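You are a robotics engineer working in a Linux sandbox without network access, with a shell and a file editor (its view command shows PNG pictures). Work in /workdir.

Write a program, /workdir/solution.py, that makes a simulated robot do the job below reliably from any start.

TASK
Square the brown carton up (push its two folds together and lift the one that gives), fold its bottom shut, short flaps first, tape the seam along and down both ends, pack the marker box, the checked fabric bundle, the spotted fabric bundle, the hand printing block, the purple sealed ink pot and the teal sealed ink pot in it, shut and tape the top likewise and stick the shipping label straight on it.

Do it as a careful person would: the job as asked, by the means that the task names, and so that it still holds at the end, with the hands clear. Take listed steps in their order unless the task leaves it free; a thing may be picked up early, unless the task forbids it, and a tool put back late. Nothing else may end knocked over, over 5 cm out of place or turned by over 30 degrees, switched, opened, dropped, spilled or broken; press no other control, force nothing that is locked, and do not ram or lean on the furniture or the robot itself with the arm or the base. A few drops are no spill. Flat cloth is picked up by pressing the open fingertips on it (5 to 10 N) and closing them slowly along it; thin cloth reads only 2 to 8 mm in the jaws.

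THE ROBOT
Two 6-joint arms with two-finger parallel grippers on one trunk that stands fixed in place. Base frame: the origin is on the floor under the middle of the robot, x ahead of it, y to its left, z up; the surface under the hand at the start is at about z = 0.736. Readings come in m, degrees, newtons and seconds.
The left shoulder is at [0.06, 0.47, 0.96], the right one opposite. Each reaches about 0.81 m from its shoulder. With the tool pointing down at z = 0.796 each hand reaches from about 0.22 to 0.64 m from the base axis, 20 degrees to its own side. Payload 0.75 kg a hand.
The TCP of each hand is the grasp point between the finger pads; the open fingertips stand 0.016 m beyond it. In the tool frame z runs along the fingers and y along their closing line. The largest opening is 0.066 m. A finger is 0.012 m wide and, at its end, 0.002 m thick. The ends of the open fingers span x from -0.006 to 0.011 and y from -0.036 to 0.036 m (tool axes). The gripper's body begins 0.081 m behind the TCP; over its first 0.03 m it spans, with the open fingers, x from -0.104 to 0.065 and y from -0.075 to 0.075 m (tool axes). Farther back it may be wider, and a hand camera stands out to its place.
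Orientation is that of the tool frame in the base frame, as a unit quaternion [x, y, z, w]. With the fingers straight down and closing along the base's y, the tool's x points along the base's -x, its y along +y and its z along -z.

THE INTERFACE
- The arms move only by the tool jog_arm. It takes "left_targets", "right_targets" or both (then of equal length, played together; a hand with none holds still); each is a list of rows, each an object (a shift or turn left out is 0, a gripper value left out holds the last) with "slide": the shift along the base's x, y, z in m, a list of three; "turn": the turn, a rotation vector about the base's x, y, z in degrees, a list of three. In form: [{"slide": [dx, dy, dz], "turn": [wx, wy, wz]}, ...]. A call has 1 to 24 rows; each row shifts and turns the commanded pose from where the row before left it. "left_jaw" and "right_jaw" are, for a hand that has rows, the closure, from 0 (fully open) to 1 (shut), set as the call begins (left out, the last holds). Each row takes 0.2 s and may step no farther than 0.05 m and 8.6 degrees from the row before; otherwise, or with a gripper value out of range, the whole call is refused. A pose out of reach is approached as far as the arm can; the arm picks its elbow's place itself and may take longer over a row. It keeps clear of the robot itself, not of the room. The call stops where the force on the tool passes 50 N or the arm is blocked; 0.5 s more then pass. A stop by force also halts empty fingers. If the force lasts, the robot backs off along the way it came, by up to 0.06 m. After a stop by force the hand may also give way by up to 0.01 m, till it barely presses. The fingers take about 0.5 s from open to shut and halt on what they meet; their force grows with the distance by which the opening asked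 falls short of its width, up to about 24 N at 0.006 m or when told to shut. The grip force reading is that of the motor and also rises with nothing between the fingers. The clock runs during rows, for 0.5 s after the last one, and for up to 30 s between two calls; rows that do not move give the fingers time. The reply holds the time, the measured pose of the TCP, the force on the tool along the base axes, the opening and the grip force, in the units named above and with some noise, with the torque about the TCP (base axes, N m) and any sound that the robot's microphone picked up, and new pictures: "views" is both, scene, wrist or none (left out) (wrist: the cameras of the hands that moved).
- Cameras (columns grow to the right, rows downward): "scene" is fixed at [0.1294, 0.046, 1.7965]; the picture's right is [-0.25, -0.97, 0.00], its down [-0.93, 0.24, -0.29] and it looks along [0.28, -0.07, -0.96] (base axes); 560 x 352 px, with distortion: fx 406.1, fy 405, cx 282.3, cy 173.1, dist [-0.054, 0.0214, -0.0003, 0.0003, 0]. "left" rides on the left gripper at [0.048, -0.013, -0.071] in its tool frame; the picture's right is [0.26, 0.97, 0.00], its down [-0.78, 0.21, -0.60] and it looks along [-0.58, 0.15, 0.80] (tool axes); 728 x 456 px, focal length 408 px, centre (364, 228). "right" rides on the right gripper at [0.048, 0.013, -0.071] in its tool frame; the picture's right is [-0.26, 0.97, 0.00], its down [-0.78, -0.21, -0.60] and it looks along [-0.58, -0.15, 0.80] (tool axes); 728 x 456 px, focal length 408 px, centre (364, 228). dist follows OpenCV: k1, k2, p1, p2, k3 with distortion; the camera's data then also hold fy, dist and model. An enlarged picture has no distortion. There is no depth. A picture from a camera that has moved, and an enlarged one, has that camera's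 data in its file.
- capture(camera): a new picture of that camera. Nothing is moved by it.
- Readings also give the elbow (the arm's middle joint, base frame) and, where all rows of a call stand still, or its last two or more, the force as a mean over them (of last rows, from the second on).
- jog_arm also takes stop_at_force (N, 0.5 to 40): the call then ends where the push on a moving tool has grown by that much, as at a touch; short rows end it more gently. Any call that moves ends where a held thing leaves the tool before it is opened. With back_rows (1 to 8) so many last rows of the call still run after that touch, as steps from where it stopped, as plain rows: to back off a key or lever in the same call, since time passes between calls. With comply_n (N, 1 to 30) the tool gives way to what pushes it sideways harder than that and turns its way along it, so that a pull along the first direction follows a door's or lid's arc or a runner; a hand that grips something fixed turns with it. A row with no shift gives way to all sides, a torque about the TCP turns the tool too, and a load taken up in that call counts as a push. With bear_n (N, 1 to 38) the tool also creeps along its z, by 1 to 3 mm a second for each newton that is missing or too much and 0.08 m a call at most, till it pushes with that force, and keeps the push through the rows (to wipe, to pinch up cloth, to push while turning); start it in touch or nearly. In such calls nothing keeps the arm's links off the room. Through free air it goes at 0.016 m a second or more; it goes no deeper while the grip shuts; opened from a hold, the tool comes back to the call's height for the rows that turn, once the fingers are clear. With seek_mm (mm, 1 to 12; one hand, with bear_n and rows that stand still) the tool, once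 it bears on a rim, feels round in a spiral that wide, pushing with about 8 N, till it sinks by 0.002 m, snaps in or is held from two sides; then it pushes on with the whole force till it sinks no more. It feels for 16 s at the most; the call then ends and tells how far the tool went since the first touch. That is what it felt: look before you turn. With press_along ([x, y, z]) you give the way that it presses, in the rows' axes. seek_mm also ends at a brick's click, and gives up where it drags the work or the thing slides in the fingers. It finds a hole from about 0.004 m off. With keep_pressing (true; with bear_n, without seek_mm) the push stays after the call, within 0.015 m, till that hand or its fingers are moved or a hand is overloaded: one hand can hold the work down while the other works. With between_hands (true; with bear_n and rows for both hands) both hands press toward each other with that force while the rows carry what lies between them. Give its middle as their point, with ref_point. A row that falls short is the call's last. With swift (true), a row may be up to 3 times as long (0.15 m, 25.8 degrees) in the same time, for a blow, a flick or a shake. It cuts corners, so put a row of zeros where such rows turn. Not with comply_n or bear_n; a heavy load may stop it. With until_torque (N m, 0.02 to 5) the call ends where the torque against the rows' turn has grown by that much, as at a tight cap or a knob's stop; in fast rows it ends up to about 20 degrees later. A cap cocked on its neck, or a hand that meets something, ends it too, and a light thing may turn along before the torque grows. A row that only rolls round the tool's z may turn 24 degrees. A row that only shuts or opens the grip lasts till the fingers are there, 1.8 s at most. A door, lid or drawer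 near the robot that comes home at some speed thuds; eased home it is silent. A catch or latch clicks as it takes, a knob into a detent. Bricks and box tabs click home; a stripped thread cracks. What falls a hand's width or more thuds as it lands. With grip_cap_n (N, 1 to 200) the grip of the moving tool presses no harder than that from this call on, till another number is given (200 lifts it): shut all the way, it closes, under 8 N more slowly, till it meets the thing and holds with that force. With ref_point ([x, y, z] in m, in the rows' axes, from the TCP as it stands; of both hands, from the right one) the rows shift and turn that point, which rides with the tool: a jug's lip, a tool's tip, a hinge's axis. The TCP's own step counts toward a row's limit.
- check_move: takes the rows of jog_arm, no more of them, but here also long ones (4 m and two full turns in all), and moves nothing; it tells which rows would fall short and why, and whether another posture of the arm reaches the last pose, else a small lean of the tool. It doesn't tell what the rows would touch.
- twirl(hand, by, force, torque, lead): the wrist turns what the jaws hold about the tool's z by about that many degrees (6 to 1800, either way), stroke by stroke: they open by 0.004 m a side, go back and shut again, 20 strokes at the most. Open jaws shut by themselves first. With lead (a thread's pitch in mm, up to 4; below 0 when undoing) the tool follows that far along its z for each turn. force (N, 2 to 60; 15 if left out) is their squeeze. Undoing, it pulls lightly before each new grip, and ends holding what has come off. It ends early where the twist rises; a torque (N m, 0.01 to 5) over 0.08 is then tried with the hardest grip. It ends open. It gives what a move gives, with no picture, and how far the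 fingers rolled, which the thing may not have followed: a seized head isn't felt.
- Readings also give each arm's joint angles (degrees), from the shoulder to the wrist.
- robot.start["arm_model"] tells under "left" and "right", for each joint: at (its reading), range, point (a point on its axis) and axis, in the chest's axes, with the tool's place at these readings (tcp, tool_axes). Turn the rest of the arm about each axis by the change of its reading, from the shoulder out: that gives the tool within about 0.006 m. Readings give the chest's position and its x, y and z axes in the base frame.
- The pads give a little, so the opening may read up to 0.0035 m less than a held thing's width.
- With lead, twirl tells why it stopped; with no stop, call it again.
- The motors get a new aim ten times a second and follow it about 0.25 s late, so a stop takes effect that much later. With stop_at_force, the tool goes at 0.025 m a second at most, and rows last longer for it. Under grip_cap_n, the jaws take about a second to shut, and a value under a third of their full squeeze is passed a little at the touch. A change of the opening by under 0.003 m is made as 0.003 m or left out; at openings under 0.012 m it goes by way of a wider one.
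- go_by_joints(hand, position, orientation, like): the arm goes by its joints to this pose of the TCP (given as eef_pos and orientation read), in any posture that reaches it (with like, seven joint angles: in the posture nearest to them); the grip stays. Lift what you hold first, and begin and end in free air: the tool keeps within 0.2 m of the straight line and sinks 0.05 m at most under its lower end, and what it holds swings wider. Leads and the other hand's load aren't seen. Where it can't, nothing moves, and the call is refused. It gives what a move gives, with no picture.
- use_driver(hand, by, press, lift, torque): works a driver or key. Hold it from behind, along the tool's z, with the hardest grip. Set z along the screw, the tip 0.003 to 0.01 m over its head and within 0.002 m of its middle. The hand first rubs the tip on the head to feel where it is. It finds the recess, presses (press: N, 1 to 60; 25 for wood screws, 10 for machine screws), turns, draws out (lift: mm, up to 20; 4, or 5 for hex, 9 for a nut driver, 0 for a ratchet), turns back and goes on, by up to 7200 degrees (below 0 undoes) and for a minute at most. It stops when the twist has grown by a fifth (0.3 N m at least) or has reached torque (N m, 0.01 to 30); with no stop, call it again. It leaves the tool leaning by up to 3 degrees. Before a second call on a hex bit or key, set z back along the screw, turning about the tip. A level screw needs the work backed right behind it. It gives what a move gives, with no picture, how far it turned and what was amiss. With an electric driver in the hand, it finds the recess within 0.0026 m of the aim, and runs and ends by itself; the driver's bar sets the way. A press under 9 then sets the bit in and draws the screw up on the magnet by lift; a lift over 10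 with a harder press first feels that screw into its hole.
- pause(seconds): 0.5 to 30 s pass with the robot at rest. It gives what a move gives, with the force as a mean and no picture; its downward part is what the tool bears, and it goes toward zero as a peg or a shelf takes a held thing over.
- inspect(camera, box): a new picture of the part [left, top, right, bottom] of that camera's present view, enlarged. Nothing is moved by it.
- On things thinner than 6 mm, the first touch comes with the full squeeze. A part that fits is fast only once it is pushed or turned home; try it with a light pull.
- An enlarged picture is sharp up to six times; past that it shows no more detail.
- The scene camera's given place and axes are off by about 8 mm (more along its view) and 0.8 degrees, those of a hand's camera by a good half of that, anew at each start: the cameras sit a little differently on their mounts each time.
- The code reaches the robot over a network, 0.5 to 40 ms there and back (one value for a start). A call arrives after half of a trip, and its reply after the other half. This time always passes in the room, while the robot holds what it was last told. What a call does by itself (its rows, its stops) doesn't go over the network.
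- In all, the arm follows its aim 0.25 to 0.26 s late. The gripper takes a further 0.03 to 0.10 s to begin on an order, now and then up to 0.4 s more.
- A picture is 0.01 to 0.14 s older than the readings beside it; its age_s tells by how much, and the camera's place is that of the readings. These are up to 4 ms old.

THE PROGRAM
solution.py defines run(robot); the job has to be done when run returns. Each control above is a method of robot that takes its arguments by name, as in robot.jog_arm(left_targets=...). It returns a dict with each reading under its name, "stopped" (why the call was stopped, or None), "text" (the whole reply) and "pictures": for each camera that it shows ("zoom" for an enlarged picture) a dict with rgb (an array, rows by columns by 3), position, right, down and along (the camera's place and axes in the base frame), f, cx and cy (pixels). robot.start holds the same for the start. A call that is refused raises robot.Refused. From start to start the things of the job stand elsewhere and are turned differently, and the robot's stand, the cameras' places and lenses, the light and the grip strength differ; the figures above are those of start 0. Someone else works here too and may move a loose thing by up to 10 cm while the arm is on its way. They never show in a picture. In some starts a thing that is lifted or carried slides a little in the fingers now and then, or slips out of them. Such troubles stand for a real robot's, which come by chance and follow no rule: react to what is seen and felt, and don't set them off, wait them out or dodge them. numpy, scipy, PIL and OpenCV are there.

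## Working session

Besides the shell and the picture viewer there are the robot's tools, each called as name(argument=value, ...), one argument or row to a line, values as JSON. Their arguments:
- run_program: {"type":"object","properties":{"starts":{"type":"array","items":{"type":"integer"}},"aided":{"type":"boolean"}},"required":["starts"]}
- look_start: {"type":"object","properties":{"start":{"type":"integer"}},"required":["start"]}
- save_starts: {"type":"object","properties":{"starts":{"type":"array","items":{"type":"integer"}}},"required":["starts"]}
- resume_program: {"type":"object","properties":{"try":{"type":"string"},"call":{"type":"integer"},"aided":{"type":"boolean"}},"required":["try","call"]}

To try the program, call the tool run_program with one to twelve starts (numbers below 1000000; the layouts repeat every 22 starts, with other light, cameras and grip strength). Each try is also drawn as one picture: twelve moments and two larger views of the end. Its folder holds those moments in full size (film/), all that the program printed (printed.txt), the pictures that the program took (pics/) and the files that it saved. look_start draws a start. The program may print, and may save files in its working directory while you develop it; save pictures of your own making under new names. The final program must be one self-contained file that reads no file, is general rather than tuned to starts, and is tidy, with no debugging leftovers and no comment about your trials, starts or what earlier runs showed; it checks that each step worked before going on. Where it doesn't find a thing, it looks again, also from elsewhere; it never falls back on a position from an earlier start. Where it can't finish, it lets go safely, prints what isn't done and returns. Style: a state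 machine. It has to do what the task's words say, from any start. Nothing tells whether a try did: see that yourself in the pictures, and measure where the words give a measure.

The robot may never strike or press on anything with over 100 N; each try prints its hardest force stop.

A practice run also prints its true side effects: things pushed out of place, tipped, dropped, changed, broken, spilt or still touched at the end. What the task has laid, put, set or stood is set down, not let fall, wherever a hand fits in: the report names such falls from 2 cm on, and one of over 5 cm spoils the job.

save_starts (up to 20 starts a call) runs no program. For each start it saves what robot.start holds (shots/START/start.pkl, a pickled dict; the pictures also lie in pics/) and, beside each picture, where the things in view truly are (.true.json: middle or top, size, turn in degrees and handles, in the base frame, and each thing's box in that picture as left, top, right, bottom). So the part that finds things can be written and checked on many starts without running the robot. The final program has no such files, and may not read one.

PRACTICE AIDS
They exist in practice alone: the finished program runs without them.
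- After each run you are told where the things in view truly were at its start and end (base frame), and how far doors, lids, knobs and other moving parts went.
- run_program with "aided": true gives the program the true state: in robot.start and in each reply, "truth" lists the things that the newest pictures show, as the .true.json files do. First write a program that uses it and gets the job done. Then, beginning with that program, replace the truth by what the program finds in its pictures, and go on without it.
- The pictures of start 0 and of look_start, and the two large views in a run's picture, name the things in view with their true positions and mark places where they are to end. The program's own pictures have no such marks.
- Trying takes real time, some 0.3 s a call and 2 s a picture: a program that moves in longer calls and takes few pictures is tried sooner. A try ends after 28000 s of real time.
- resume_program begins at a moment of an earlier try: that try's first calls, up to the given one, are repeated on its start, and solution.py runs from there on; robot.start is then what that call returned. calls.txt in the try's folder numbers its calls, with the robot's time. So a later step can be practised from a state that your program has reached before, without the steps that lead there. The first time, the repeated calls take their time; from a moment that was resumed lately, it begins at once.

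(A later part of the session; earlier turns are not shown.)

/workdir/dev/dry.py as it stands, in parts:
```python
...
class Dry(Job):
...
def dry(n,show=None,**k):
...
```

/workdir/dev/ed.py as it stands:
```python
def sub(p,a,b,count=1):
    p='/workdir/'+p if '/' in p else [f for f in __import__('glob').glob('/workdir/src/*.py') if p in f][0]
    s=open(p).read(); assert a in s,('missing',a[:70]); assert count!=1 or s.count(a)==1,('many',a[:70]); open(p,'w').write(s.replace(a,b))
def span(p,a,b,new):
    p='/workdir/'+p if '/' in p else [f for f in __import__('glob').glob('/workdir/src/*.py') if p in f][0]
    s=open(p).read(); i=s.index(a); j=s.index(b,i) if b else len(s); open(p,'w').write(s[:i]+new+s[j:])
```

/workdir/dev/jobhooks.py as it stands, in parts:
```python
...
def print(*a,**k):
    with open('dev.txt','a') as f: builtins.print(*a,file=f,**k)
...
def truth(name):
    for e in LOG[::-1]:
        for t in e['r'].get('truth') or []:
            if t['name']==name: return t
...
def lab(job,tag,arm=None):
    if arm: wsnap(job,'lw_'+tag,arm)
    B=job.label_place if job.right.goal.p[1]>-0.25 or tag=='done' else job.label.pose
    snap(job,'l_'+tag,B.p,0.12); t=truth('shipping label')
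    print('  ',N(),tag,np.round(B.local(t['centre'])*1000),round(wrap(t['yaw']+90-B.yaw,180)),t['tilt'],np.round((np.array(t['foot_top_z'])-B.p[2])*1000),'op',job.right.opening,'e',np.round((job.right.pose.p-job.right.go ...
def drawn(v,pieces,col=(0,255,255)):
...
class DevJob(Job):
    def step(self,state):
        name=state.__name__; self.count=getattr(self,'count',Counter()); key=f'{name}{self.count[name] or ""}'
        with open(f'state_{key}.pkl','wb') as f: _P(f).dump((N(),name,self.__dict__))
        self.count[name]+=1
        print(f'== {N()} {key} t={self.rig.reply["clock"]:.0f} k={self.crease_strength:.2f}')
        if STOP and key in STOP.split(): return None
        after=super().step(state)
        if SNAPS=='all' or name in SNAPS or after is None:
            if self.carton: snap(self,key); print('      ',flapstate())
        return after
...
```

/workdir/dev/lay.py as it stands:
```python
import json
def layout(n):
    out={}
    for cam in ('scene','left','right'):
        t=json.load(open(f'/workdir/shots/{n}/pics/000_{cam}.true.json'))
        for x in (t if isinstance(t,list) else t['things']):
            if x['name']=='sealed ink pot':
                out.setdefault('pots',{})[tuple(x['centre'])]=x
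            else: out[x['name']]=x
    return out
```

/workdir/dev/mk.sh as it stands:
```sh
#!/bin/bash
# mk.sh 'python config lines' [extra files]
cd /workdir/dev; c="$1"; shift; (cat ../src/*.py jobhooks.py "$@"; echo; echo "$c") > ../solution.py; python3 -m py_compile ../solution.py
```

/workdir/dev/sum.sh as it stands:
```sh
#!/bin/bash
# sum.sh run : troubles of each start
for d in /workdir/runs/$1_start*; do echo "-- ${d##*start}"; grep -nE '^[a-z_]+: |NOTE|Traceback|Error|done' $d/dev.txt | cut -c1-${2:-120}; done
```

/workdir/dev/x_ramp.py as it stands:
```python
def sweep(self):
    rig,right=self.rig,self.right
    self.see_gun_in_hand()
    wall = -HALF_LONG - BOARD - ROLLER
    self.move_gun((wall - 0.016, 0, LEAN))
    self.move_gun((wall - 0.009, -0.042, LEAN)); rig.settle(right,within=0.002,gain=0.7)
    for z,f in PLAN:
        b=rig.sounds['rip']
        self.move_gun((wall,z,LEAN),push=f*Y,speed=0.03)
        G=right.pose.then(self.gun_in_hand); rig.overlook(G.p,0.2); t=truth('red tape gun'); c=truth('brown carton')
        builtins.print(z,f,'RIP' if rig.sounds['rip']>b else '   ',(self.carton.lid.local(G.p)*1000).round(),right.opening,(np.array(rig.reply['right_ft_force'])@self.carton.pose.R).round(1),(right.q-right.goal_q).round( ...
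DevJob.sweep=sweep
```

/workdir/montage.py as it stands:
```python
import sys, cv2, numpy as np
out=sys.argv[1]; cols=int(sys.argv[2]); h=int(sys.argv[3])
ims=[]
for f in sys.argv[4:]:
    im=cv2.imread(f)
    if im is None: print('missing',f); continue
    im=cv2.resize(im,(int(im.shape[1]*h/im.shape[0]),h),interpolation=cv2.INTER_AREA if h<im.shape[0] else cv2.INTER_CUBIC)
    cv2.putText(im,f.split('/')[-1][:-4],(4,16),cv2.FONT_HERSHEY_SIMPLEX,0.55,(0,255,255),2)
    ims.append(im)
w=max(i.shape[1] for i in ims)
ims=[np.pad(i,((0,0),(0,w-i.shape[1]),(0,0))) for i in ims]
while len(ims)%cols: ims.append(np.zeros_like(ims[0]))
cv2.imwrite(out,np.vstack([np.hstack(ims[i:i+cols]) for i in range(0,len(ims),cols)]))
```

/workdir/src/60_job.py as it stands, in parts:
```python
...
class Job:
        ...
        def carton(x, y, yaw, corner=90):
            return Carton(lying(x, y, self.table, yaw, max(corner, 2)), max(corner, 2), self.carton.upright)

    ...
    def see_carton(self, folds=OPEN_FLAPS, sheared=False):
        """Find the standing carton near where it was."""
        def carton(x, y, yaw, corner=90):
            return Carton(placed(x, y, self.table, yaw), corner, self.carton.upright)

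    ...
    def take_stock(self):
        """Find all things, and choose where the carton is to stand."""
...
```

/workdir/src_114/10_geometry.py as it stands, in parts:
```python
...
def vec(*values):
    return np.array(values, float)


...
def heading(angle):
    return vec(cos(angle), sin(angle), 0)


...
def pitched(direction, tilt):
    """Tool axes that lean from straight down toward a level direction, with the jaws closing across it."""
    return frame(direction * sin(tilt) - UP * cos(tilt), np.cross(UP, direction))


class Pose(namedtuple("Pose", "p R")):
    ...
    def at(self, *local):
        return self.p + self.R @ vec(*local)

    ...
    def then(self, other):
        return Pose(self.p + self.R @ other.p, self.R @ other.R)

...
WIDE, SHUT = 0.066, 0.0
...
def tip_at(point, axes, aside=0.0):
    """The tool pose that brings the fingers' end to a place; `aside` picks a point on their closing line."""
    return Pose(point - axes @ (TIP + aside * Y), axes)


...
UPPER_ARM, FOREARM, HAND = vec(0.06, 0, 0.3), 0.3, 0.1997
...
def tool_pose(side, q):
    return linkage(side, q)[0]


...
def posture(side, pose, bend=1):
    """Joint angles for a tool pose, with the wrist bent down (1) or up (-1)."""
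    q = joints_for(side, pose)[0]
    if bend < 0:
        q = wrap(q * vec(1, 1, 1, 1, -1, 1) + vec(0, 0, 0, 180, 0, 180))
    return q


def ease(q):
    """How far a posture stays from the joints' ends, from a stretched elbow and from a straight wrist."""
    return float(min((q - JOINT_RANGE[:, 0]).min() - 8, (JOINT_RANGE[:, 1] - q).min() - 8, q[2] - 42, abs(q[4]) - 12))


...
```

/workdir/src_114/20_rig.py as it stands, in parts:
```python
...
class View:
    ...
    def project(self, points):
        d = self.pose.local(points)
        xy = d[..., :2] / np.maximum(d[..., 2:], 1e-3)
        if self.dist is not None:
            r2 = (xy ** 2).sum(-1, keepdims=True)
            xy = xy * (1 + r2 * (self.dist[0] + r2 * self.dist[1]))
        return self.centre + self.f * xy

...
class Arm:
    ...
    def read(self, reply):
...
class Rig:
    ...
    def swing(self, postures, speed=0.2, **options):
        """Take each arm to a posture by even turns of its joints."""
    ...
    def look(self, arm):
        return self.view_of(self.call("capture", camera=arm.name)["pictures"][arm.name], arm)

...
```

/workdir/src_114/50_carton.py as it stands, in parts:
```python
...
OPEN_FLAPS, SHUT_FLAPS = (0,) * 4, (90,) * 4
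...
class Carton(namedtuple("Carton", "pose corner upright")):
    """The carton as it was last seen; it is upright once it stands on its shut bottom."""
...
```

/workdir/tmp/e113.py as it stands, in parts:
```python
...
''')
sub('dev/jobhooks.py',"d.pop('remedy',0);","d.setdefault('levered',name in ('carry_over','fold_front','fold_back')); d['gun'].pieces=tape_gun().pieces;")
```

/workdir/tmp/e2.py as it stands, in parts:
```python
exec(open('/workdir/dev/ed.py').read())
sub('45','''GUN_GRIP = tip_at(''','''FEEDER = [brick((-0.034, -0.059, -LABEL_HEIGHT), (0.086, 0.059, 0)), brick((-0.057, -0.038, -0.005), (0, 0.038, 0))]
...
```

resume_program(
  try="114_start18",
  call=207,
  aided=true,
)

```text
start 18: the program ran to its end; ended at 345 s after 47 calls; force stops 0; side effects: kit carton back bottom is still touched; kit carton front bottom is still touched; kit gun is still touched; picture: runs/121_start18/film.png
truly, at the start (base frame, m): brown carton middle [0.445, 0.008, 0.736], turned -95.0 degrees; marker box middle [0.64, 0.216, 0.744], turned -99.0 degrees; brown carton inside top [0.401, 0.012, 0.822], turned -95.0 degrees; checked fabric bundle middle [0.392, 0.304, 0.75], turned -90.0 degrees; spotted fabric bundle middle [0.536, 0.291, 0.75], turned -90.0 degrees; hand printing block middle [0.537, 0.191, 0.755], turned -87.0 degrees; sealed ink pot middle [0.358, 0.207, 0.754], turned -75.0 degrees; sealed ink pot middle [0.448, 0.199, 0.754], turned -75.0 degrees; shipping label middle [0.39, -0.529, 0.809], turned -95.0 degrees; brown carton back bottom flap middle [0.336, -0.152, 0.745], turned to 0.0 degrees (shut 90.0, open 0.0); brown carton front bottom flap middle [0.352, 0.017, 0.736], turned to 0.0 degrees (shut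 90.0, open 0.0); brown carton left bottom flap middle [0.359, 0.052, 0.742], turned to 0.0 degrees (shut 90.0, open 0.0); brown carton back wall middle [0.429, -0.161, 0.745], turned to 178.0 degrees (shut 90.0, open 0.0); brown carton left wall middle [0.448, 0.043, 0.742], turned to 2.0 degrees (shut 90.0, open 0.0); brown carton back top flap middle [0.523, -0.169, 0.745], turned to 0.0 degrees (shut 90.0, open 0.0); brown carton front top flap middle [0.539, 0.0, 0.736], turned to 0.0 degrees (shut 90.0, open 0.0)
truly, at the end (base frame, m): brown carton middle [0.354, -0.119, 0.87], turned -39.0 degrees; marker box middle [0.64, 0.216, 0.744], turned -99.0 degrees; brown carton inside top [0.409, -0.051, 0.915], turned -39.0 degrees; checked fabric bundle middle [0.392, 0.304, 0.75], turned -90.0 degrees; spotted fabric bundle middle [0.536, 0.291, 0.75], turned -90.0 degrees; hand printing block middle [0.537, 0.191, 0.755], turned -87.0 degrees; sealed ink pot middle [0.358, 0.207, 0.754], turned -75.0 degrees; sealed ink pot middle [0.448, 0.199, 0.754], turned -75.0 degrees; shipping label middle [0.39, -0.529, 0.809], turned -95.0 degrees; brown carton left bottom flap middle [0.35, -0.005, 0.917], turned to 90.0 degrees (shut 90.0, open 0.0); red tape gun middle [0.561, -0.159, 1.052], turned -108.0 degrees; brown carton back bottom flap middle [0.442, -0.022, 0.921], turned to 90.3 degrees (shut 90.0, open 0.0); brown carton front bottom flap middle [0.382, -0.085, 0.921], turned to 90.3 degrees (shut 90.0, open 0.0); brown carton left wall middle [0.317, 0.024, 0.87], turned to 87.7 degrees (shut 90.0, open 0.0); brown carton back wall middle [0.469, 0.012, 0.87], turned to 92.3 degrees (shut 90.0, open 0.0); brown carton right bottom flap middle [0.474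, -0.102, 0.917], turned to 90.0 degrees (shut 90.0, open 0.0)
truly, parts that move: brown carton back bottom flap turns from 90 (shut) to 0 (open) degrees: 0 at the start, 0 to 90.3 on the way, 90.3 at the end; brown carton front bottom flap turns from 90 (shut) to 0 (open) degrees: 0 at the start, 0 to 90.3 on the way, 90.3 at the end; brown carton left bottom flap turns from 90 (shut) to 0 (open) degrees: 0 at the start, 0 to 90 on the way, 90 at the end; brown carton back wall turns from 90 (shut) to 0 (open) degrees: 178 at the start, 92.3 to 178 on the way, 92.3 at the end; brown carton left wall turns from 90 (shut) to 0 (open) degrees: 2 at the start, 2 to 87.7 on the way, 87.7 at the end; brown carton back top flap turns from 90 (shut) to 0 (open) degrees: 0 at the start, 0 to 0 on the way, 0 at the end; brown carton front top flap turns from 90 (shut) to 0 (open) degrees: 0 at the start, 0 to 0 on the way, 0 at the end; brown carton right bottom flap turns from 90 (shut) to 0 (open) degrees: 90 at the start, 90 to 90 on the way, 90 at the end
 [  -1. -137.  -44.] 0.0218 [ 15.3 -10.5  -2.9] [-0.1 -0.   0.3 -0.3 -0.2  0.3] gun [   1. -200.   93.] 87 c [-90.   2. -51.] -39.0 87.7
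-0.042 2     [  -1. -136.  -44.] 0.0218 [ 7.3 -7.1 -7.3] [-0.1 -0.   0.3 -0.3 -0.2  0.7] gun [   2. -200.   92.] 87 c [-90.   2. -51.] -39.0 87.7
-0.042 3     [  -1. -135.  -43.] 0.0218 [ 16.2 -10.8  -2.8] [-0.1 -0.   0.3 -0.1 -0.1  0.7] gun [   1. -199.   93.] 87 c [-90.   2. -51.] -39.0 87.7
-0.042 4     [  -1. -133.  -43.] 0.0221 [11.4 -9.6 -5.5] [ 0.1 -0.1  0.3 -0.2 -0.2  1.1] gun [   2. -198.   93.] 87 c [-90.   2. -51.] -39.0 87.7
-0.042 5     [  -0. -129.  -43.] 0.0223 [ 14.9 -12.8  -3.7] [ 0.3 -0.2  0.6  0.1 -0.3  1.3] gun [   3. -196.   93.] 87 c [-90.   2. -51.] -39.0 87.7
-0.042 6     [   1. -123.  -42.] 0.0227 [ 12.5 -10.6  -5.6] [ 0.7 -0.2  0.6  0.1 -0.1  2.1] gun [   4. -193.   93.] 87 c [-90.   2. -51.] -39.0 87.7
-0.042 7 RIP [   1. -117.  -41.] 0.0231 [ 8.8 -8.7 -5.9] [ 1.  -0.2  0.4  0.2  0.2  2.7] gun [   4. -188.   92.] 87 c [-90.   2. -51.] -39.0 87.7
-0.042 8     [   2. -113.  -41.] 0.0235 [ 14.9 -12.9  -3.7] [ 1.  -0.2  0.7  0.9  0.1  2.7] gun [   5. -188.   92.] 87 c [-90.   2. -51.] -39.0 87.7
-0.042 9     [   2. -111.  -40.] 0.0239 [ 11.6 -12.2  -6.6] [ 1.2 -0.2  0.6  0.8  0.3  3.2] gun [   5. -186.   92.] 86 c [-91.   3. -51.] -39.0 87.7
-0.037 9     [   3. -104.  -36.] 0.0246 [  3.1  -6.7 -11.9] [ 1.4 -0.1  0.8  1.6  0.4  3.1] gun [   6. -184.   97.] 85 c [-92.   3. -51.] -39.0 87.7
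-0.032 9     [   3. -104.  -31.] 0.0246 [  2.8  -6.1 -11.9] [ 1.6 -0.   0.6  1.4  0.4  2.9] gun [   7. -184.  101.] 85 c [-92.   3. -51.] -39.0 87.7
-0.027 9 RIP [   3. -104.  -26.] 0.0248 [  2.6  -6.9 -11.3] [1.6 0.1 0.4 1.4 0.6 3. ] gun [   7. -183.  107.] 85 c [-92.   3. -51.] -39.0 87.7
-0.022 9     [   3. -104.  -21.] 0.0248 [  3.8  -7.7 -11.7] [1.6 0.  0.4 1.4 0.6 3. ] gun [   7. -183.  111.] 85 c [-92.   3. -51.] -39.0 87.7
-0.017 9     [   3. -104.  -16.] 0.0248 [  4.4  -7.4 -10.7] [ 1.6 -0.   0.5  1.3  0.5  3.2] gun [   7. -184.  116.] 85 c [-92.   3. -51.] -39.0 87.7
-0.012 9     [   3. -104.  -10.] 0.0248 [  4.4  -6.9 -10.8] [ 1.6 -0.1  0.5  1.2  0.5  3.4] gun [   7. -184.  122.] 85 c [-92.   3. -51.] -39.0 87.7
-0.007 9 RIP [   3. -104.   -5.] 0.0248 [  4.2  -7.8 -10.8] [ 1.6 -0.   0.4  1.1  0.5  3.5] gun [   7. -183.  127.] 85 c [-92.   3. -51.] -39.0 87.7
-0.002 9     [   4. -104.   -1.] 0.0248 [  3.6  -7.4 -11.6] [ 1.6 -0.1  0.7  1.1  0.1  3.5] gun [   7. -183.  131.] 85 c [-92.   3. -51.] -39.0 87.7
```

```bash
cd /workdir && cat runs/121_start18/printed.txt | cut -c1-200; tail -5 runs/121_start18/dev.txt
```

```text
-0.042 0     [  -0. -137.  -43.] 0.0218 [17.1 -9.2 -2. ] [-0.1  0.2 -0.1 -0.3 -0.   0.4] gun [   2. -200.   93.] 87 c [-90.   2. -51.] -39.0 87.7
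-0.042 1     [  -1. -137.  -44.] 0.0218 [ 15.3 -10.5  -2.9] [-0.1 -0.   0.3 -0.3 -0.2  0.3] gun [   1. -200.   93.] 87 c [-90.   2. -51.] -39.0 87.7
-0.042 2     [  -1. -136.  -44.] 0.0218 [ 7.3 -7.1 -7.3] [-0.1 -0.   0.3 -0.3 -0.2  0.7] gun [   2. -200.   92.] 87 c [-90.   2. -51.] -39.0 87.7
-0.042 3     [  -1. -135.  -43.] 0.0218 [ 16.2 -10.8  -2.8] [-0.1 -0.   0.3 -0.1 -0.1  0.7] gun [   1. -199.   93.] 87 c [-90.   2. -51.] -39.0 87.7
-0.042 4     [  -1. -133.  -43.] 0.0221 [11.4 -9.6 -5.5] [ 0.1 -0.1  0.3 -0.2 -0.2  1.1] gun [   2. -198.   93.] 87 c [-90.   2. -51.] -39.0 87.7
-0.042 5     [  -0. -129.  -43.] 0.0223 [ 14.9 -12.8  -3.7] [ 0.3 -0.2  0.6  0.1 -0.3  1.3] gun [   3. -196.   93.] 87 c [-90.   2. -51.] -39.0 87.7
-0.042 6     [   1. -123.  -42.] 0.0227 [ 12.5 -10.6  -5.6] [ 0.7 -0.2  0.6  0.1 -0.1  2.1] gun [   4. -193.   93.] 87 c [-90.   2. -51.] -39.0 87.7
-0.042 7 RIP [   1. -117.  -41.] 0.0231 [ 8.8 -8.7 -5.9] [ 1.  -0.2  0.4  0.2  0.2  2.7] gun [   4. -188.   92.] 87 c [-90.   2. -51.] -39.0 87.7
-0.042 8     [   2. -113.  -41.] 0.0235 [ 14.9 -12.9  -3.7] [ 1.  -0.2  0.7  0.9  0.1  2.7] gun [   5. -188.   92.] 87 c [-90.   2. -51.] -39.0 87.7
-0.042 9     [   2. -111.  -40.] 0.0239 [ 11.6 -12.2  -6.6] [ 1.2 -0.2  0.6  0.8  0.3  3.2] gun [   5. -186.   92.] 86 c [-91.   3. -51.] -39.0 87.7
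-0.037 9     [   3. -104.  -36.] 0.0246 [  3.1  -6.7 -11.9] [ 1.4 -0.1  0.8  1.6  0.4  3.1] gun [   6. -184.   97.] 85 c [-92.   3. -51.] -39.0 87.7
-0.032 9     [   3. -104.  -31.] 0.0246 [  2.8  -6.1 -11.9] [ 1.6 -0.   0.6  1.4  0.4  2.9] gun [   7. -184.  101.] 85 c [-92.   3. -51.] -39.0 87.7
-0.027 9 RIP [   3. -104.  -26.] 0.0248 [  2.6  -6.9 -11.3] [1.6 0.1 0.4 1.4 0.6 3. ] gun [   7. -183.  107.] 85 c [-92.   3. -51.] -39.0 87.7
-0.022 9     [   3. -104.  -21.] 0.0248 [  3.8  -7.7 -11.7] [1.6 0.  0.4 1.4 0.6 3. ] gun [   7. -183.  111.] 85 c [-92.   3. -51.] -39.0 87.7
-0.017 9     [   3. -104.  -16.] 0.0248 [  4.4  -7.4 -10.7] [ 1.6 -0.   0.5  1.3  0.5  3.2] gun [   7. -184.  116.] 85 c [-92.   3. -51.] -39.0 87.7
-0.012 9     [   3. -104.  -10.] 0.0248 [  4.4  -6.9 -10.8] [ 1.6 -0.1  0.5  1.2  0.5  3.4] gun [   7. -184.  122.] 85 c [-92.   3. -51.] -39.0 87.7
-0.007 9 RIP [   3. -104.   -5.] 0.0248 [  4.2  -7.8 -10.8] [ 1.6 -0.   0.4  1.1  0.5  3.5] gun [   7. -183.  127.] 85 c [-92.   3. -51.] -39.0 87.7
-0.002 9     [   4. -104.   -1.] 0.0248 [  3.6  -7.4 -11.6] [ 1.6 -0.1  0.7  1.1  0.1  3.5] gun [   7. -183.  131.] 85 c [-92.   3. -51.] -39.0 87.7
== 207 sweep t=315 k=0.74
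   gun err [ 1. -0. -0.] 83
       
end 254
```

```bash
cd /workdir && sed -i "s/,(np.array(rig.reply\['right_ft_force'\])@self.carton.pose.R).round(1),(right.q-right.goal_q).round(1)//; s/builtins.print(z/print(z/" dev/x_ramp.py && dev/mk.sh "LEAN=-22; PLAN=[(-0.042,f) for f in (3,4,5,6,7)]+[(z/1000,7) for z in range(-37,-1,5)]; RESUME=[('114_start18','tape_near_end','sweep'),('114_start7','tape_near_end','sweep')]" x_ramp.py
```

```text
(no output)
```

resume_program(
  try="114_start18",
  call=207,
  aided=true,
)

```text
start 18: the program ran to its end; ended at 341 s after 36 calls; force stops 0; side effects: kit carton back bottom is still touched; kit carton front bottom is still touched; kit gun is still touched; picture: runs/122_start18/film.png
truly, at the start (base frame, m): brown carton middle [0.445, 0.008, 0.736], turned -95.0 degrees; marker box middle [0.64, 0.216, 0.744], turned -99.0 degrees; brown carton inside top [0.401, 0.012, 0.822], turned -95.0 degrees; checked fabric bundle middle [0.392, 0.304, 0.75], turned -90.0 degrees; spotted fabric bundle middle [0.536, 0.291, 0.75], turned -90.0 degrees; hand printing block middle [0.537, 0.191, 0.755], turned -87.0 degrees; sealed ink pot middle [0.358, 0.207, 0.754], turned -75.0 degrees; sealed ink pot middle [0.448, 0.199, 0.754], turned -75.0 degrees; shipping label middle [0.39, -0.529, 0.809], turned -95.0 degrees; brown carton back bottom flap middle [0.336, -0.152, 0.745], turned to 0.0 degrees (shut 90.0, open 0.0); brown carton front bottom flap middle [0.352, 0.017, 0.736], turned to 0.0 degrees (shut 90.0, open 0.0); brown carton left bottom flap middle [0.359, 0.052, 0.742], turned to 0.0 degrees (shut 90.0, open 0.0); brown carton back wall middle [0.429, -0.161, 0.745],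 turned to 178.0 degrees (shut 90.0, open 0.0); brown carton left wall middle [0.448, 0.043, 0.742], turned to 2.0 degrees (shut 90.0, open 0.0); brown carton back top flap middle [0.523, -0.169, 0.745], turned to 0.0 degrees (shut 90.0, open 0.0); brown carton front top flap middle [0.539, 0.0, 0.736], turned to 0.0 degrees (shut 90.0, open 0.0)
truly, at the end (base frame, m): brown carton middle [0.356, -0.118, 0.87], turned -39.0 degrees; marker box middle [0.64, 0.216, 0.744], turned -99.0 degrees; brown carton inside top [0.411, -0.05, 0.915], turned -39.0 degrees; checked fabric bundle middle [0.392, 0.304, 0.75], turned -90.0 degrees; spotted fabric bundle middle [0.536, 0.291, 0.75], turned -90.0 degrees; hand printing block middle [0.537, 0.191, 0.755], turned -87.0 degrees; sealed ink pot middle [0.358, 0.207, 0.754], turned -75.0 degrees; sealed ink pot middle [0.448, 0.199, 0.754], turned -75.0 degrees; shipping label middle [0.39, -0.529, 0.809], turned -95.0 degrees; brown carton left bottom flap middle [0.351, -0.004, 0.917], turned to 90.0 degrees (shut 90.0, open 0.0); red tape gun middle [0.592, -0.186, 1.027], turned 151.0 degrees; brown carton back bottom flap middle [0.443, -0.021, 0.921], turned to 90.3 degrees (shut 90.0, open 0.0); brown carton front bottom flap middle [0.383, -0.084, 0.921], turned to 90.3 degrees (shut 90.0, open 0.0); brown carton left wall middle [0.318, 0.024, 0.87], turned to 87.7 degrees (shut 90.0, open 0.0); brown carton back wall middle [0.47, 0.013, 0.87], turned to 92.3 degrees (shut 90.0, open 0.0); brown carton right bottom flap middle [0.475, -0.101, 0.917], turned to 90.0 degrees (shut 90.0, open 0.0)
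truly, parts that move: brown carton back bottom flap turns from 90 (shut) to 0 (open) degrees: 0 at the start, 0 to 90.3 on the way, 90.3 at the end; brown carton front bottom flap turns from 90 (shut) to 0 (open) degrees: 0 at the start, 0 to 90.3 on the way, 90.3 at the end; brown carton left bottom flap turns from 90 (shut) to 0 (open) degrees: 0 at the start, 0 to 90 on the way, 90 at the end; brown carton back wall turns from 90 (shut) to 0 (open) degrees: 178 at the start, 92.3 to 178 on the way, 92.3 at the end; brown carton left wall turns from 90 (shut) to 0 (open) degrees: 2 at the start, 2 to 87.7 on the way, 87.7 at the end; brown carton back top flap turns from 90 (shut) to 0 (open) degrees: 0 at the start, 0 to 0 on the way, 0 at the end; brown carton front top flap turns from 90 (shut) to 0 (open) degrees: 0 at the start, 0 to 0 on the way, 0 at the end; brown carton right bottom flap turns from 90 (shut) to 0 (open) degrees: 90 at the start, 90 to 90 on the way, 90 at the end
```

resume_program(
  try="114_start7",
  call=212,
  aided=true,
)

```text
start 7: the program ran to its end; ended at 339 s after 38 calls; force stops 0; side effects: kit carton back bottom is still touched; kit carton front bottom is still touched; kit gun is still touched; picture: runs/123_start7/film.png
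truly, at the start (base frame, m): brown carton middle [0.445, 0.024, 0.74], turned -93.0 degrees; marker box middle [0.631, 0.24, 0.748], turned -97.0 degrees; brown carton inside top [0.4, 0.026, 0.826], turned -93.0 degrees; checked fabric bundle middle [0.379, 0.318, 0.754], turned -88.0 degrees; spotted fabric bundle middle [0.524, 0.31, 0.754], turned -88.0 degrees; hand printing block middle [0.529, 0.21, 0.759], turned -85.0 degrees; sealed ink pot middle [0.349, 0.219, 0.758], turned -73.0 degrees; sealed ink pot middle [0.439, 0.215, 0.758], turned -73.0 degrees; shipping label middle [0.413, -0.515, 0.813], turned -93.0 degrees; brown carton back bottom flap middle [0.342, -0.141, 0.75], turned to 0.0 degrees (shut 90.0, open 0.0); brown carton back wall middle [0.436, -0.146, 0.75], turned to 178.0 degrees (shut 90.0, open 0.0); brown carton front bottom flap middle [0.351, 0.029, 0.74], turned to 0.0 degrees (shut 90.0, open 0.0); brown carton left bottom flap middle [0.357, 0.064, 0.747], turned to 0.0 degrees (shut 90.0, open 0.0); brown carton left wall middle [0.446, 0.059, 0.747], turned to 2.0 degrees (shut 90.0, open 0.0); brown carton back top flap middle [0.53, -0.15, 0.75], turned to 0.0 degrees (shut 90.0, open 0.0); brown carton front top flap middle [0.538, 0.019, 0.74], turned to 0.0 degrees (shut 90.0, open 0.0)
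truly, at the end (base frame, m): brown carton middle [0.365, -0.119, 0.874], turned -39.0 degrees; marker box middle [0.631, 0.24, 0.748], turned -97.0 degrees; brown carton inside top [0.419, -0.051, 0.919], turned -39.0 degrees; checked fabric bundle middle [0.379, 0.318, 0.754], turned -88.0 degrees; spotted fabric bundle middle [0.524, 0.31, 0.754], turned -88.0 degrees; hand printing block middle [0.529, 0.21, 0.759], turned -85.0 degrees; sealed ink pot middle [0.349, 0.219, 0.758], turned -73.0 degrees; sealed ink pot middle [0.439, 0.215, 0.758], turned -73.0 degrees; shipping label middle [0.413, -0.515, 0.813], turned -93.0 degrees; brown carton left bottom flap middle [0.359, -0.002, 0.921], turned to 90.0 degrees (shut 90.0, open 0.0); red tape gun middle [0.602, -0.192, 1.035], turned 149.0 degrees; brown carton back bottom flap middle [0.447, -0.017, 0.925], turned to 90.3 degrees (shut 90.0, open 0.0); brown carton front bottom flap middle [0.392, -0.085, 0.925], turned to 90.3 degrees (shut 90.0, open 0.0); brown carton left wall middle [0.325, 0.026, 0.874], turned to 89.8 degrees (shut 90.0, open 0.0); brown carton back wall middle [0.475, 0.016, 0.874], turned to 90.2 degrees (shut 90.0, open 0.0); brown carton right bottom flap middle [0.481, -0.101, 0.921], turned to 90.0 degrees (shut 90.0, open 0.0)
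truly, parts that move: brown carton back bottom flap turns from 90 (shut) to 0 (open) degrees: 0 at the start, 0 to 90.3 on the way, 90.3 at the end; brown carton back wall turns from 90 (shut) to 0 (open) degrees: 178 at the start, 90.1 to 178 on the way, 90.2 at the end; brown carton front bottom flap turns from 90 (shut) to 0 (open) degrees: 0 at the start, 0 to 90.3 on the way, 90.3 at the end; brown carton left bottom flap turns from 90 (shut) to 0 (open) degrees: 0 at the start, 0 to 90 on the way, 90 at the end; brown carton left wall turns from 90 (shut) to 0 (open) degrees: 2 at the start, 2 to 89.9 on the way, 89.8 at the end; brown carton back top flap turns from 90 (shut) to 0 (open) degrees: 0 at the start, 0 to 0 on the way, 0 at the end; brown carton front top flap turns from 90 (shut) to 0 (open) degrees: 0 at the start, 0 to 0 on the way, 0 at the end; brown carton right bottom flap turns from 90 (shut) to 0 (open) degrees: 90 at the start, 90 to 90 on the way, 90 at the end
```

```bash
cd /workdir && cat runs/12[23]_start*/dev.txt | cut -c1-200
```

```text
('114_start18', 'tape_near_end', 'sweep')
== 207 sweep t=315 k=0.74
   gun err [2. 0. 1.] 82
-0.042 3     [  -0. -136.  -44.] 0.0218 gun [   1. -236.   67.] 87 c [-90.   2. -51.] -39.0 87.7
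-0.042 4     [   0. -134.  -43.] 0.0221 gun [   1. -236.   67.] 87 c [-90.   2. -51.] -39.0 87.7
-0.042 5     [   2. -130.  -42.] 0.0225 gun [   2. -234.   67.] 88 c [-90.   2. -51.] -39.0 87.7
-0.042 6 RIP [   1. -123.  -40.] 0.0231 gun [   3. -230.   67.] 87 c [-90.   2. -51.] -39.0 87.7
-0.042 7     [   2. -118.  -40.] 0.0237 gun [   4. -227.   67.] 87 c [-90.   2. -51.] -39.0 87.7
-0.037 7     [   3. -115.  -33.] 0.0241 gun [   6. -226.   73.] 88 c [-90.   2. -51.] -39.0 87.7
-0.032 7     [   3. -115.  -30.] 0.0241 gun [   6. -226.   76.] 88 c [-90.   2. -51.] -39.0 87.7
-0.027 7     [   2. -115.  -26.] 0.0241 gun [   6. -226.   80.] 88 c [-90.   2. -51.] -39.0 87.7
-0.022 7     [   3. -115.  -20.] 0.0241 gun [   5. -225.   86.] 88 c [-90.   2. -51.] -39.0 87.7
-0.017 7     [   3. -114.  -15.] 0.0241 gun [   6. -226.   90.] 88 c [-90.   2. -51.] -39.0 87.7
-0.012 7     [   3. -114.  -10.] 0.0241 gun [   7. -225.   96.] 88 c [-90.   2. -51.] -39.0 87.7
-0.007 7 RIP [   2. -114.   -4.] 0.0244 gun [   5. -225.  101.] 88 c [-90.   2. -51.] -39.0 87.7
-0.002 7     [   3. -114.    1.] 0.0244 gun [   6. -224.  106.] 88 c [-90.   2. -51.] -39.0 87.7
       
end 243
('114_start7', 'tape_near_end', 'sweep')
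== 212 sweep t=312 k=0.69
   gun err [ 2.  2. -4.] 81
-0.042 3 RIP [   0. -137.  -42.] 0.0218 gun [   5. -238.   68.] 87 c [-86.  -3. -52.] -39.0 89.8
-0.042 4     [   0. -137.  -42.] 0.0218 gun [   5. -238.   67.] 87 c [-86.  -3. -52.] -39.0 89.8
-0.042 5     [   0. -136.  -42.] 0.0219 gun [   5. -238.   67.] 87 c [-86.  -3. -52.] -39.0 89.8
-0.042 6     [   1. -135.  -41.] 0.0219 gun [   5. -238.   68.] 87 c [-86.  -3. -52.] -39.0 89.8
-0.042 7     [  -0. -132.  -40.] 0.0223 gun [   5. -236.   67.] 87 c [-86.  -3. -52.] -39.0 89.8
-0.037 7     [   2. -129.  -35.] 0.0224 gun [   7. -234.   72.] 87 c [-86.  -3. -52.] -39.0 89.8
-0.032 7     [   2. -128.  -30.] 0.0226 gun [   7. -234.   77.] 87 c [-86.  -3. -52.] -39.0 89.8
-0.027 7     [   1. -128.  -26.] 0.0226 gun [   7. -234.   81.] 87 c [-86.  -3. -52.] -39.0 89.8
-0.022 7     [   1. -128.  -21.] 0.0226 gun [   7. -234.   87.] 87 c [-86.  -3. -52.] -39.0 89.8
-0.017 7     [   1. -127.  -13.] 0.0226 gun [   7. -232.   94.] 88 c [-86.  -3. -52.] -39.0 89.8
-0.012 7 RIP [   2. -127.   -9.] 0.0228 gun [   7. -232.   98.] 88 c [-86.  -3. -52.] -39.0 89.8
-0.007 7     [   1. -127.   -4.] 0.0228 gun [   7. -232.  103.] 88 c [-86.  -3. -52.] -39.0 89.8
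-0.002 7     [   1. -127.    2.] 0.0228 gun [   6. -233.  109.] 88 c [-86.  -3. -52.] -39.0 89.8
       
end 250
```

```bash
cd /workdir && ls runs/123_start7/film/ && python3 -c "
from PIL import Image
import glob
for f in sorted(glob.glob('runs/123_start7/film/*'))[-3:]: print(f,Image.open(f).size)"; python3 montage.py tmp/m.png 2 500 $(ls runs/123_start7/film/* | tail -2)
```

```text
00_308s.png
01_308s.png
02_308s.png
03_325s.png
04_325s.png
05_325s.png
06_325s.png
07_325s.png
08_325s.png
09_339s.png
10_339s.png
11_339s.png
runs/123_start7/film/09_339s.png (640, 400)
runs/123_start7/film/10_339s.png (640, 400)
runs/123_start7/film/11_339s.png (640, 400)
```

View /workdir/tmp/m.png

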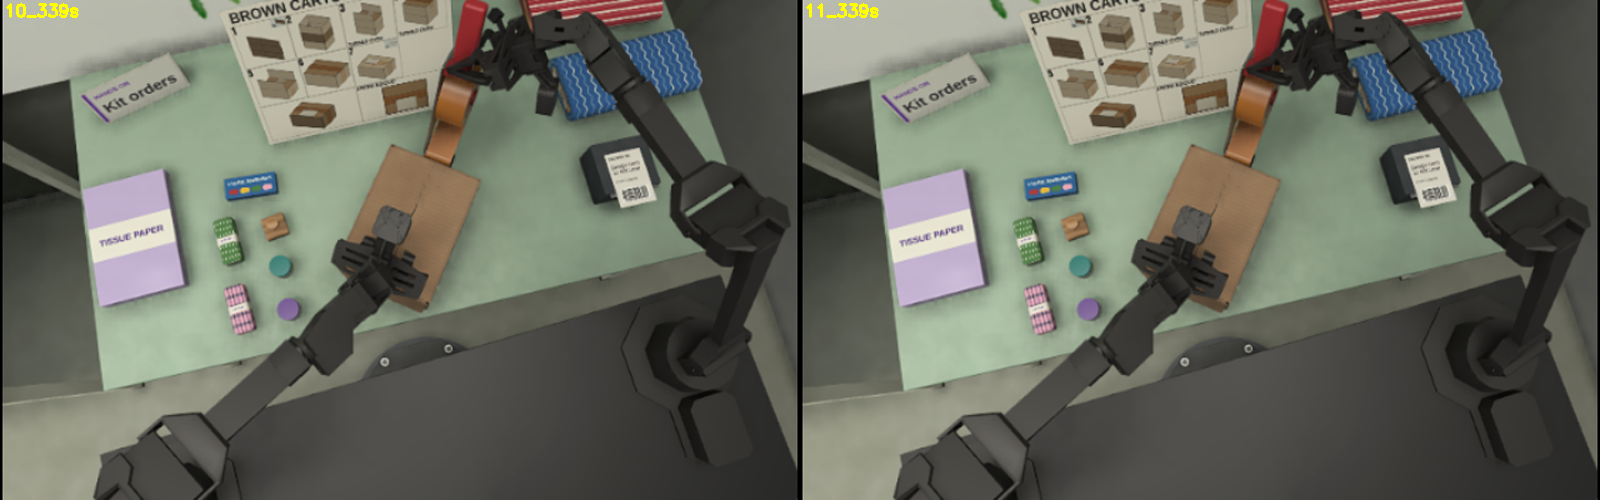

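```bash
cd /workdir && cat > dev/x_ends.py <<'EOF'
def ends(self):
    rig,lid=self.rig,self.carton.lid
    self.see_carton(SHUT_FLAPS); lid=self.carton.lid
    rig.swing({arm: posture(arm.side, lid.then(tip_at(vec(0, 0.21*arm.side, 0.03), pitched(-arm.side*Y, 10)))) for arm in rig.arms}, jaws=dict.fromkeys(rig.arms,WIDE))
    for arm in rig.arms:
        v=rig.look(arm); im=v.rgb.copy()
        for z in np.arange(0,-0.081,-0.01):
            for x in (-0.03,0.03): cv2.circle(im,tuple(int(c) for c in v.project(lid.at(x,arm.side*0.1235,z))),1,(0,255,255),-1)
        cv2.imwrite(f'end_{arm.name}.png',im[:,:,::-1])
DevJob.ends=ends
EOF
dev/mk.sh "RESUME=[('114_start18','check_tape','ends'),('114_start7','check_tape','ends'),('114_start13','check_tape','ends')]" x_ends.py; grep "== .* check_tape" runs/114_start{18,7,13}/dev.txt
```

```text
runs/114_start18/dev.txt:== 388 check_tape t=584 k=0.74
runs/114_start7/dev.txt:== 294 check_tape t=428 k=0.69
runs/114_start7/dev.txt:== 710 check_tape1 t=1047 k=0.64
runs/114_start13/dev.txt:== 291 check_tape t=426 k=0.65
runs/114_start13/dev.txt:== 717 check_tape1 t=1067 k=0.74
```

resume_program(
  try="114_start13",
  call=291,
)

```text
start 13: the program ran to its end; ended at 1153 s after 488 calls; force stops 0; side effects: none; picture: runs/124_start13/film.png
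truly, at the start (base frame, m): brown carton middle [0.461, 0.088, 0.744], turned -82.0 degrees; marker box middle [0.685, 0.385, 0.752], turned -125.0 degrees; brown carton inside top [0.417, 0.082, 0.831], turned -82.0 degrees; checked fabric bundle middle [0.4, 0.452, 0.758], turned -44.0 degrees; spotted fabric bundle middle [0.533, 0.433, 0.758], turned -87.0 degrees; hand printing block middle [0.588, 0.298, 0.764], turned -86.0 degrees; sealed ink pot middle [0.398, 0.33, 0.763], turned -79.0 degrees; sealed ink pot middle [0.473, 0.328, 0.763], turned -64.0 degrees; shipping label middle [0.616, -0.44, 0.817], turned -111.0 degrees; brown carton back bottom flap middle [0.393, -0.094, 0.754], turned to 0.0 degrees (shut 90.0, open 0.0); brown carton front bottom flap middle [0.369, 0.074, 0.744], turned to 0.0 degrees (shut 90.0, open 0.0); brown carton left bottom flap middle [0.367, 0.11, 0.751], turned to 0.0 degrees (shut 90.0, open 0.0); brown carton left wall middle [0.456, 0.123, 0.751], turned to 2.0 degrees (shut 90.0, open 0.0); brown carton back wall middle [0.486, -0.08, 0.754], turned to 178.0 degrees (shut 90.0, open 0.0); brown carton left top flap middle [0.545, 0.136, 0.751], turned to 0.0 degrees (shut 90.0, open 0.0); brown carton front top flap middle [0.554, 0.102, 0.744], turned to 0.0 degrees (shut 90.0, open 0.0)
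truly, at the end (base frame, m): brown carton middle [0.489, 0.027, 0.795], turned -41.0 degrees; shipping label middle [0.4, -0.072, 0.847], turned -130.0 degrees
truly, parts that move: brown carton back bottom flap turns from 90 (shut) to 0 (open) degrees: 0 at the start, 0 to 90.3 on the way, 90 at the end; brown carton front bottom flap turns from 90 (shut) to 0 (open) degrees: 0 at the start, 0 to 90.3 on the way, 90 at the end; brown carton left bottom flap turns from 90 (shut) to 0 (open) degrees: 0 at the start, 0 to 90 on the way, 89.7 at the end; brown carton left wall turns from 90 (shut) to 0 (open) degrees: 2 at the start, 2 to 89 on the way, 88.9 at the end; brown carton back wall turns from 90 (shut) to 0 (open) degrees: 178 at the start, 91 to 178 on the way, 91.1 at the end; brown carton left top flap turns from 90 (shut) to 0 (open) degrees: 0 at the start, -1 to 91.2 on the way, 89.9 at the end; brown carton front top flap turns from 90 (shut) to 0 (open) degrees: 0 at the start, -15.6 to 90.3 on the way, 90.2 at the end; brown carton right bottom flap turns from 90 (shut) to 0 (open) degrees: 90 at the start, 89.7 to 90 on the way, 89.7 at the end
```

resume_program(
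  try="114_start7",
  call=294,
)

```text
start 7: the program ran to its end; ended at 1132 s after 475 calls; force stops 0; side effects: none; picture: runs/125_start7/film.png
truly, at the start (base frame, m): brown carton middle [0.445, 0.024, 0.74], turned -93.0 degrees; marker box middle [0.631, 0.24, 0.748], turned -97.0 degrees; brown carton inside top [0.4, 0.026, 0.826], turned -93.0 degrees; checked fabric bundle middle [0.379, 0.318, 0.754], turned -88.0 degrees; spotted fabric bundle middle [0.524, 0.31, 0.754], turned -88.0 degrees; hand printing block middle [0.529, 0.21, 0.759], turned -85.0 degrees; sealed ink pot middle [0.349, 0.219, 0.758], turned -73.0 degrees; sealed ink pot middle [0.439, 0.215, 0.758], turned -73.0 degrees; shipping label middle [0.413, -0.515, 0.813], turned -93.0 degrees; brown carton back bottom flap middle [0.342, -0.141, 0.75], turned to 0.0 degrees (shut 90.0, open 0.0); brown carton back wall middle [0.436, -0.146, 0.75], turned to 178.0 degrees (shut 90.0, open 0.0); brown carton front bottom flap middle [0.351, 0.029, 0.74], turned to 0.0 degrees (shut 90.0, open 0.0); brown carton left bottom flap middle [0.357, 0.064, 0.747], turned to 0.0 degrees (shut 90.0, open 0.0); brown carton left wall middle [0.446, 0.059, 0.747], turned to 2.0 degrees (shut 90.0, open 0.0); brown carton back top flap middle [0.53, -0.15, 0.75], turned to 0.0 degrees (shut 90.0, open 0.0); brown carton front top flap middle [0.538, 0.019, 0.74], turned to 0.0 degrees (shut 90.0, open 0.0)
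truly, at the end (base frame, m): brown carton middle [0.467, 0.034, 0.79], turned -40.0 degrees; shipping label middle [0.398, -0.079, 0.843], turned -129.0 degrees; label feeder middle [0.439, -0.516, 0.775], turned -93.0 degrees; red tape gun middle [0.462, -0.363, 0.767], turned 0.0 degrees
truly, parts that move: brown carton back bottom flap turns from 90 (shut) to 0 (open) degrees: 0 at the start, 0 to 90.3 on the way, 90 at the end; brown carton back wall turns from 90 (shut) to 0 (open) degrees: 178 at the start, 90.2 to 178 on the way, 90.3 at the end; brown carton front bottom flap turns from 90 (shut) to 0 (open) degrees: 0 at the start, 0 to 90.3 on the way, 90 at the end; brown carton left bottom flap turns from 90 (shut) to 0 (open) degrees: 0 at the start, 0 to 90 on the way, 89.7 at the end; brown carton left wall turns from 90 (shut) to 0 (open) degrees: 2 at the start, 2 to 89.9 on the way, 89.7 at the end; brown carton back top flap turns from 90 (shut) to 0 (open) degrees: 0 at the start, -0.8 to 90.3 on the way, 90.2 at the end; brown carton front top flap turns from 90 (shut) to 0 (open) degrees: 0 at the start, -17.2 to 90.3 on the way, 90.1 at the end; brown carton right bottom flap turns from 90 (shut) to 0 (open) degrees: 90 at the start, 89.7 to 90 on the way, 89.7 at the end
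```

```bash
cd /workdir && python3 montage.py tmp/m.png 2 456 runs/12[45]_start*/end_*.png
```

```text
missing runs/12[45]_start*/end_*.png
[ WARN:0@0.006] global loadsave.cpp:275 findDecoder imread_('runs/12[45]_start*/end_*.png'): can't open/read file: check file path/integrity
Traceback (most recent call last):
  File "/workdir/montage.py", line 10, in <module>
    w=max(i.shape[1] for i in ims)
ValueError: max() iterable argument is empty
```

View /workdir/tmp/m.png

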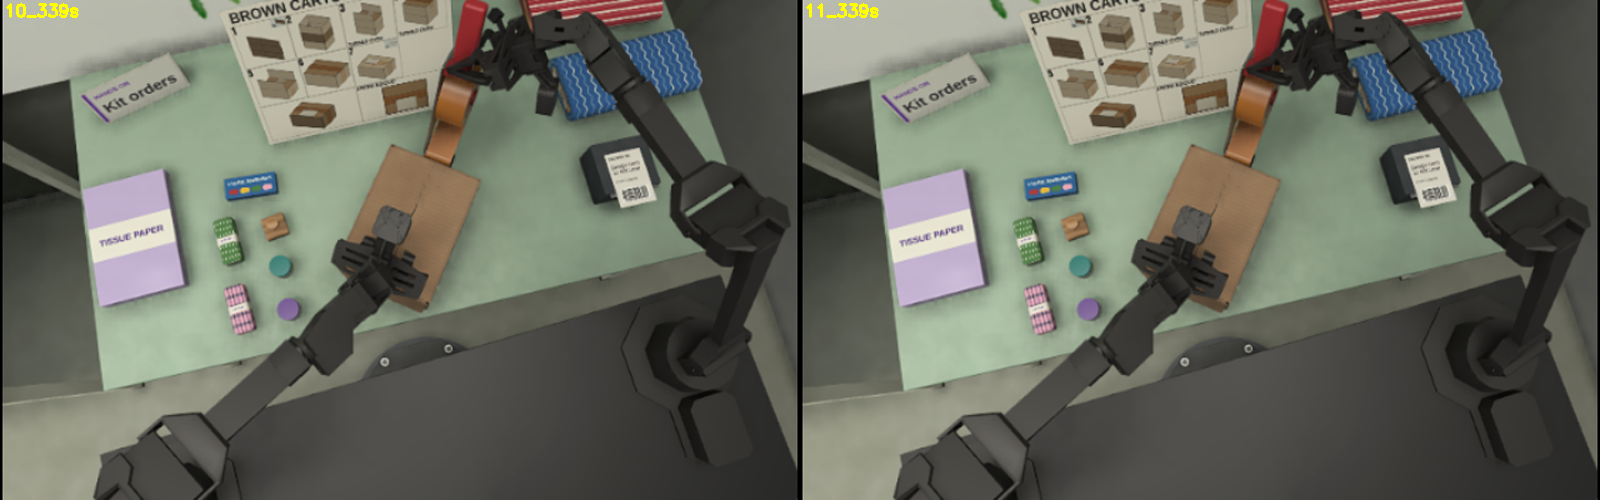

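```bash
cd /workdir && head -12 runs/124_start13/dev.txt | cut -c1-200; tail -3 solution.py | cut -c1-200
```

```text
('114_start13', 'check_tape', 'ends')
== 291 ends t=426 k=0.65
      card 0.99 table 0.012ends: the right arm cannot take the posture [  22.   59.   12.   10.  113. -111.]
== 292 review_flaps t=426 k=0.65
== 294 check_tape t=428 k=0.65
      card 0.99 table 0.012      contrast 0.11 0.20
== 295 turn_straight t=428 k=0.65
      card 0.99 table 0.012      site off 33 39
    cc [-0.4  0.1  0.2]
      card 0.98 table 0.006== 312 lay_over t=453 k=0.65
    cc [-0.3  0.2 -0.1]
== 333 see_which_way_up t=491 k=0.65
DevJob.ends=ends

RESUME=[('114_start18','check_tape','ends'),('114_start7','check_tape','ends'),('114_start13','check_tape','ends')]
```

```bash
cd /workdir && dev/sum.sh 124 150 | tail -12; cat > tmp/f5.py <<'EOF'
exec(open('/workdir/dev/dry.py').read())
for n in (0,13):
  for up in (0,1):
    j=Dry(n); j.take_stock(); lid=Carton(j.taping_sites[up],90,bool(up)).lid
    for side,p,h in ((-1,(-0.09,-0.2,0.0),45),(1,(0.05,0.2,0.0),-120)):
        q=posture(side,lid.then(tip_at(vec(*p),pitched(heading(h),15)))); print(n,up,side,q.round(),round(ease(q)),tool_pose(side,q).at(0,0,-HAND).round(2))
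EOF
python3 tmp/f5.py
python3 - <<'EOF'
exec(open('/workdir/dev/ed.py').read())
sub('dev/jobhooks.py',"if STOP and key in STOP.split(): return None","if STOP and (key in STOP.split() or 'review' in key and 'REVIEW' in STOP): return None")
sub('dev/x_ends.py',"lid.then(tip_at(vec(0, 0.21*arm.side, 0.03), pitched(-arm.side*Y, 10)))) for arm in rig.arms}","lid.then(tip_at(vec(*p), pitched(heading(h), 15)))) for arm,p,h in ((self.right,(-0.09,-0.2,0.0),45),(self.left,(0.05,0.2,0.0),-120))}")
EOF
```

```text
-- 13
84:      card 0.78 table 0.007Traceback (most recent call last):
93:    finally: lab(self,'done')
98:TypeError: 'NoneType' object is not subscriptable
0 0 -1 [ 21.  27.  76.  15.  74. -78.] 34 [ 0.51 -0.3   1.13]
0 0 1 [ 55.   6. 107.   5.  52. -17.] 40 [0.27 0.17 1.13]
0 1 -1 [ 22.  34.  81.  16.  62. -81.] 28 [ 0.51 -0.29  1.05]
0 1 1 [ 55.  13. 116.   6.  37. -19.] 25 [0.27 0.17 1.05]
13 0 -1 [ 17.  27.  75.  15.  75. -78.] 33 [ 0.52 -0.33  1.14]
13 0 1 [ 52.  12.  98.   7.  56. -25.] 44 [0.31 0.15 1.14]
13 1 -1 [ 21.  36.  76.  16.  65. -80.] 26 [ 0.53 -0.29  1.06]
13 1 1 [ 50.  15. 111.   8.  40. -27.] 28 [0.3  0.18 1.06]
```

```bash
cd /workdir && python3 - <<'EOF'
exec(open('/workdir/dev/ed.py').read())
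sub('dev/jobhooks.py',"t=truth('shipping label')\n    print(","t=truth('shipping label')\n    if t: print(")
EOF
dev/mk.sh "STOP='REVIEW'; RESUME=[('114_start18','check_tape','ends'),('114_start7','check_tape','ends'),('114_start13','check_tape','ends')]" x_ends.py
```

```text
(no output)
```

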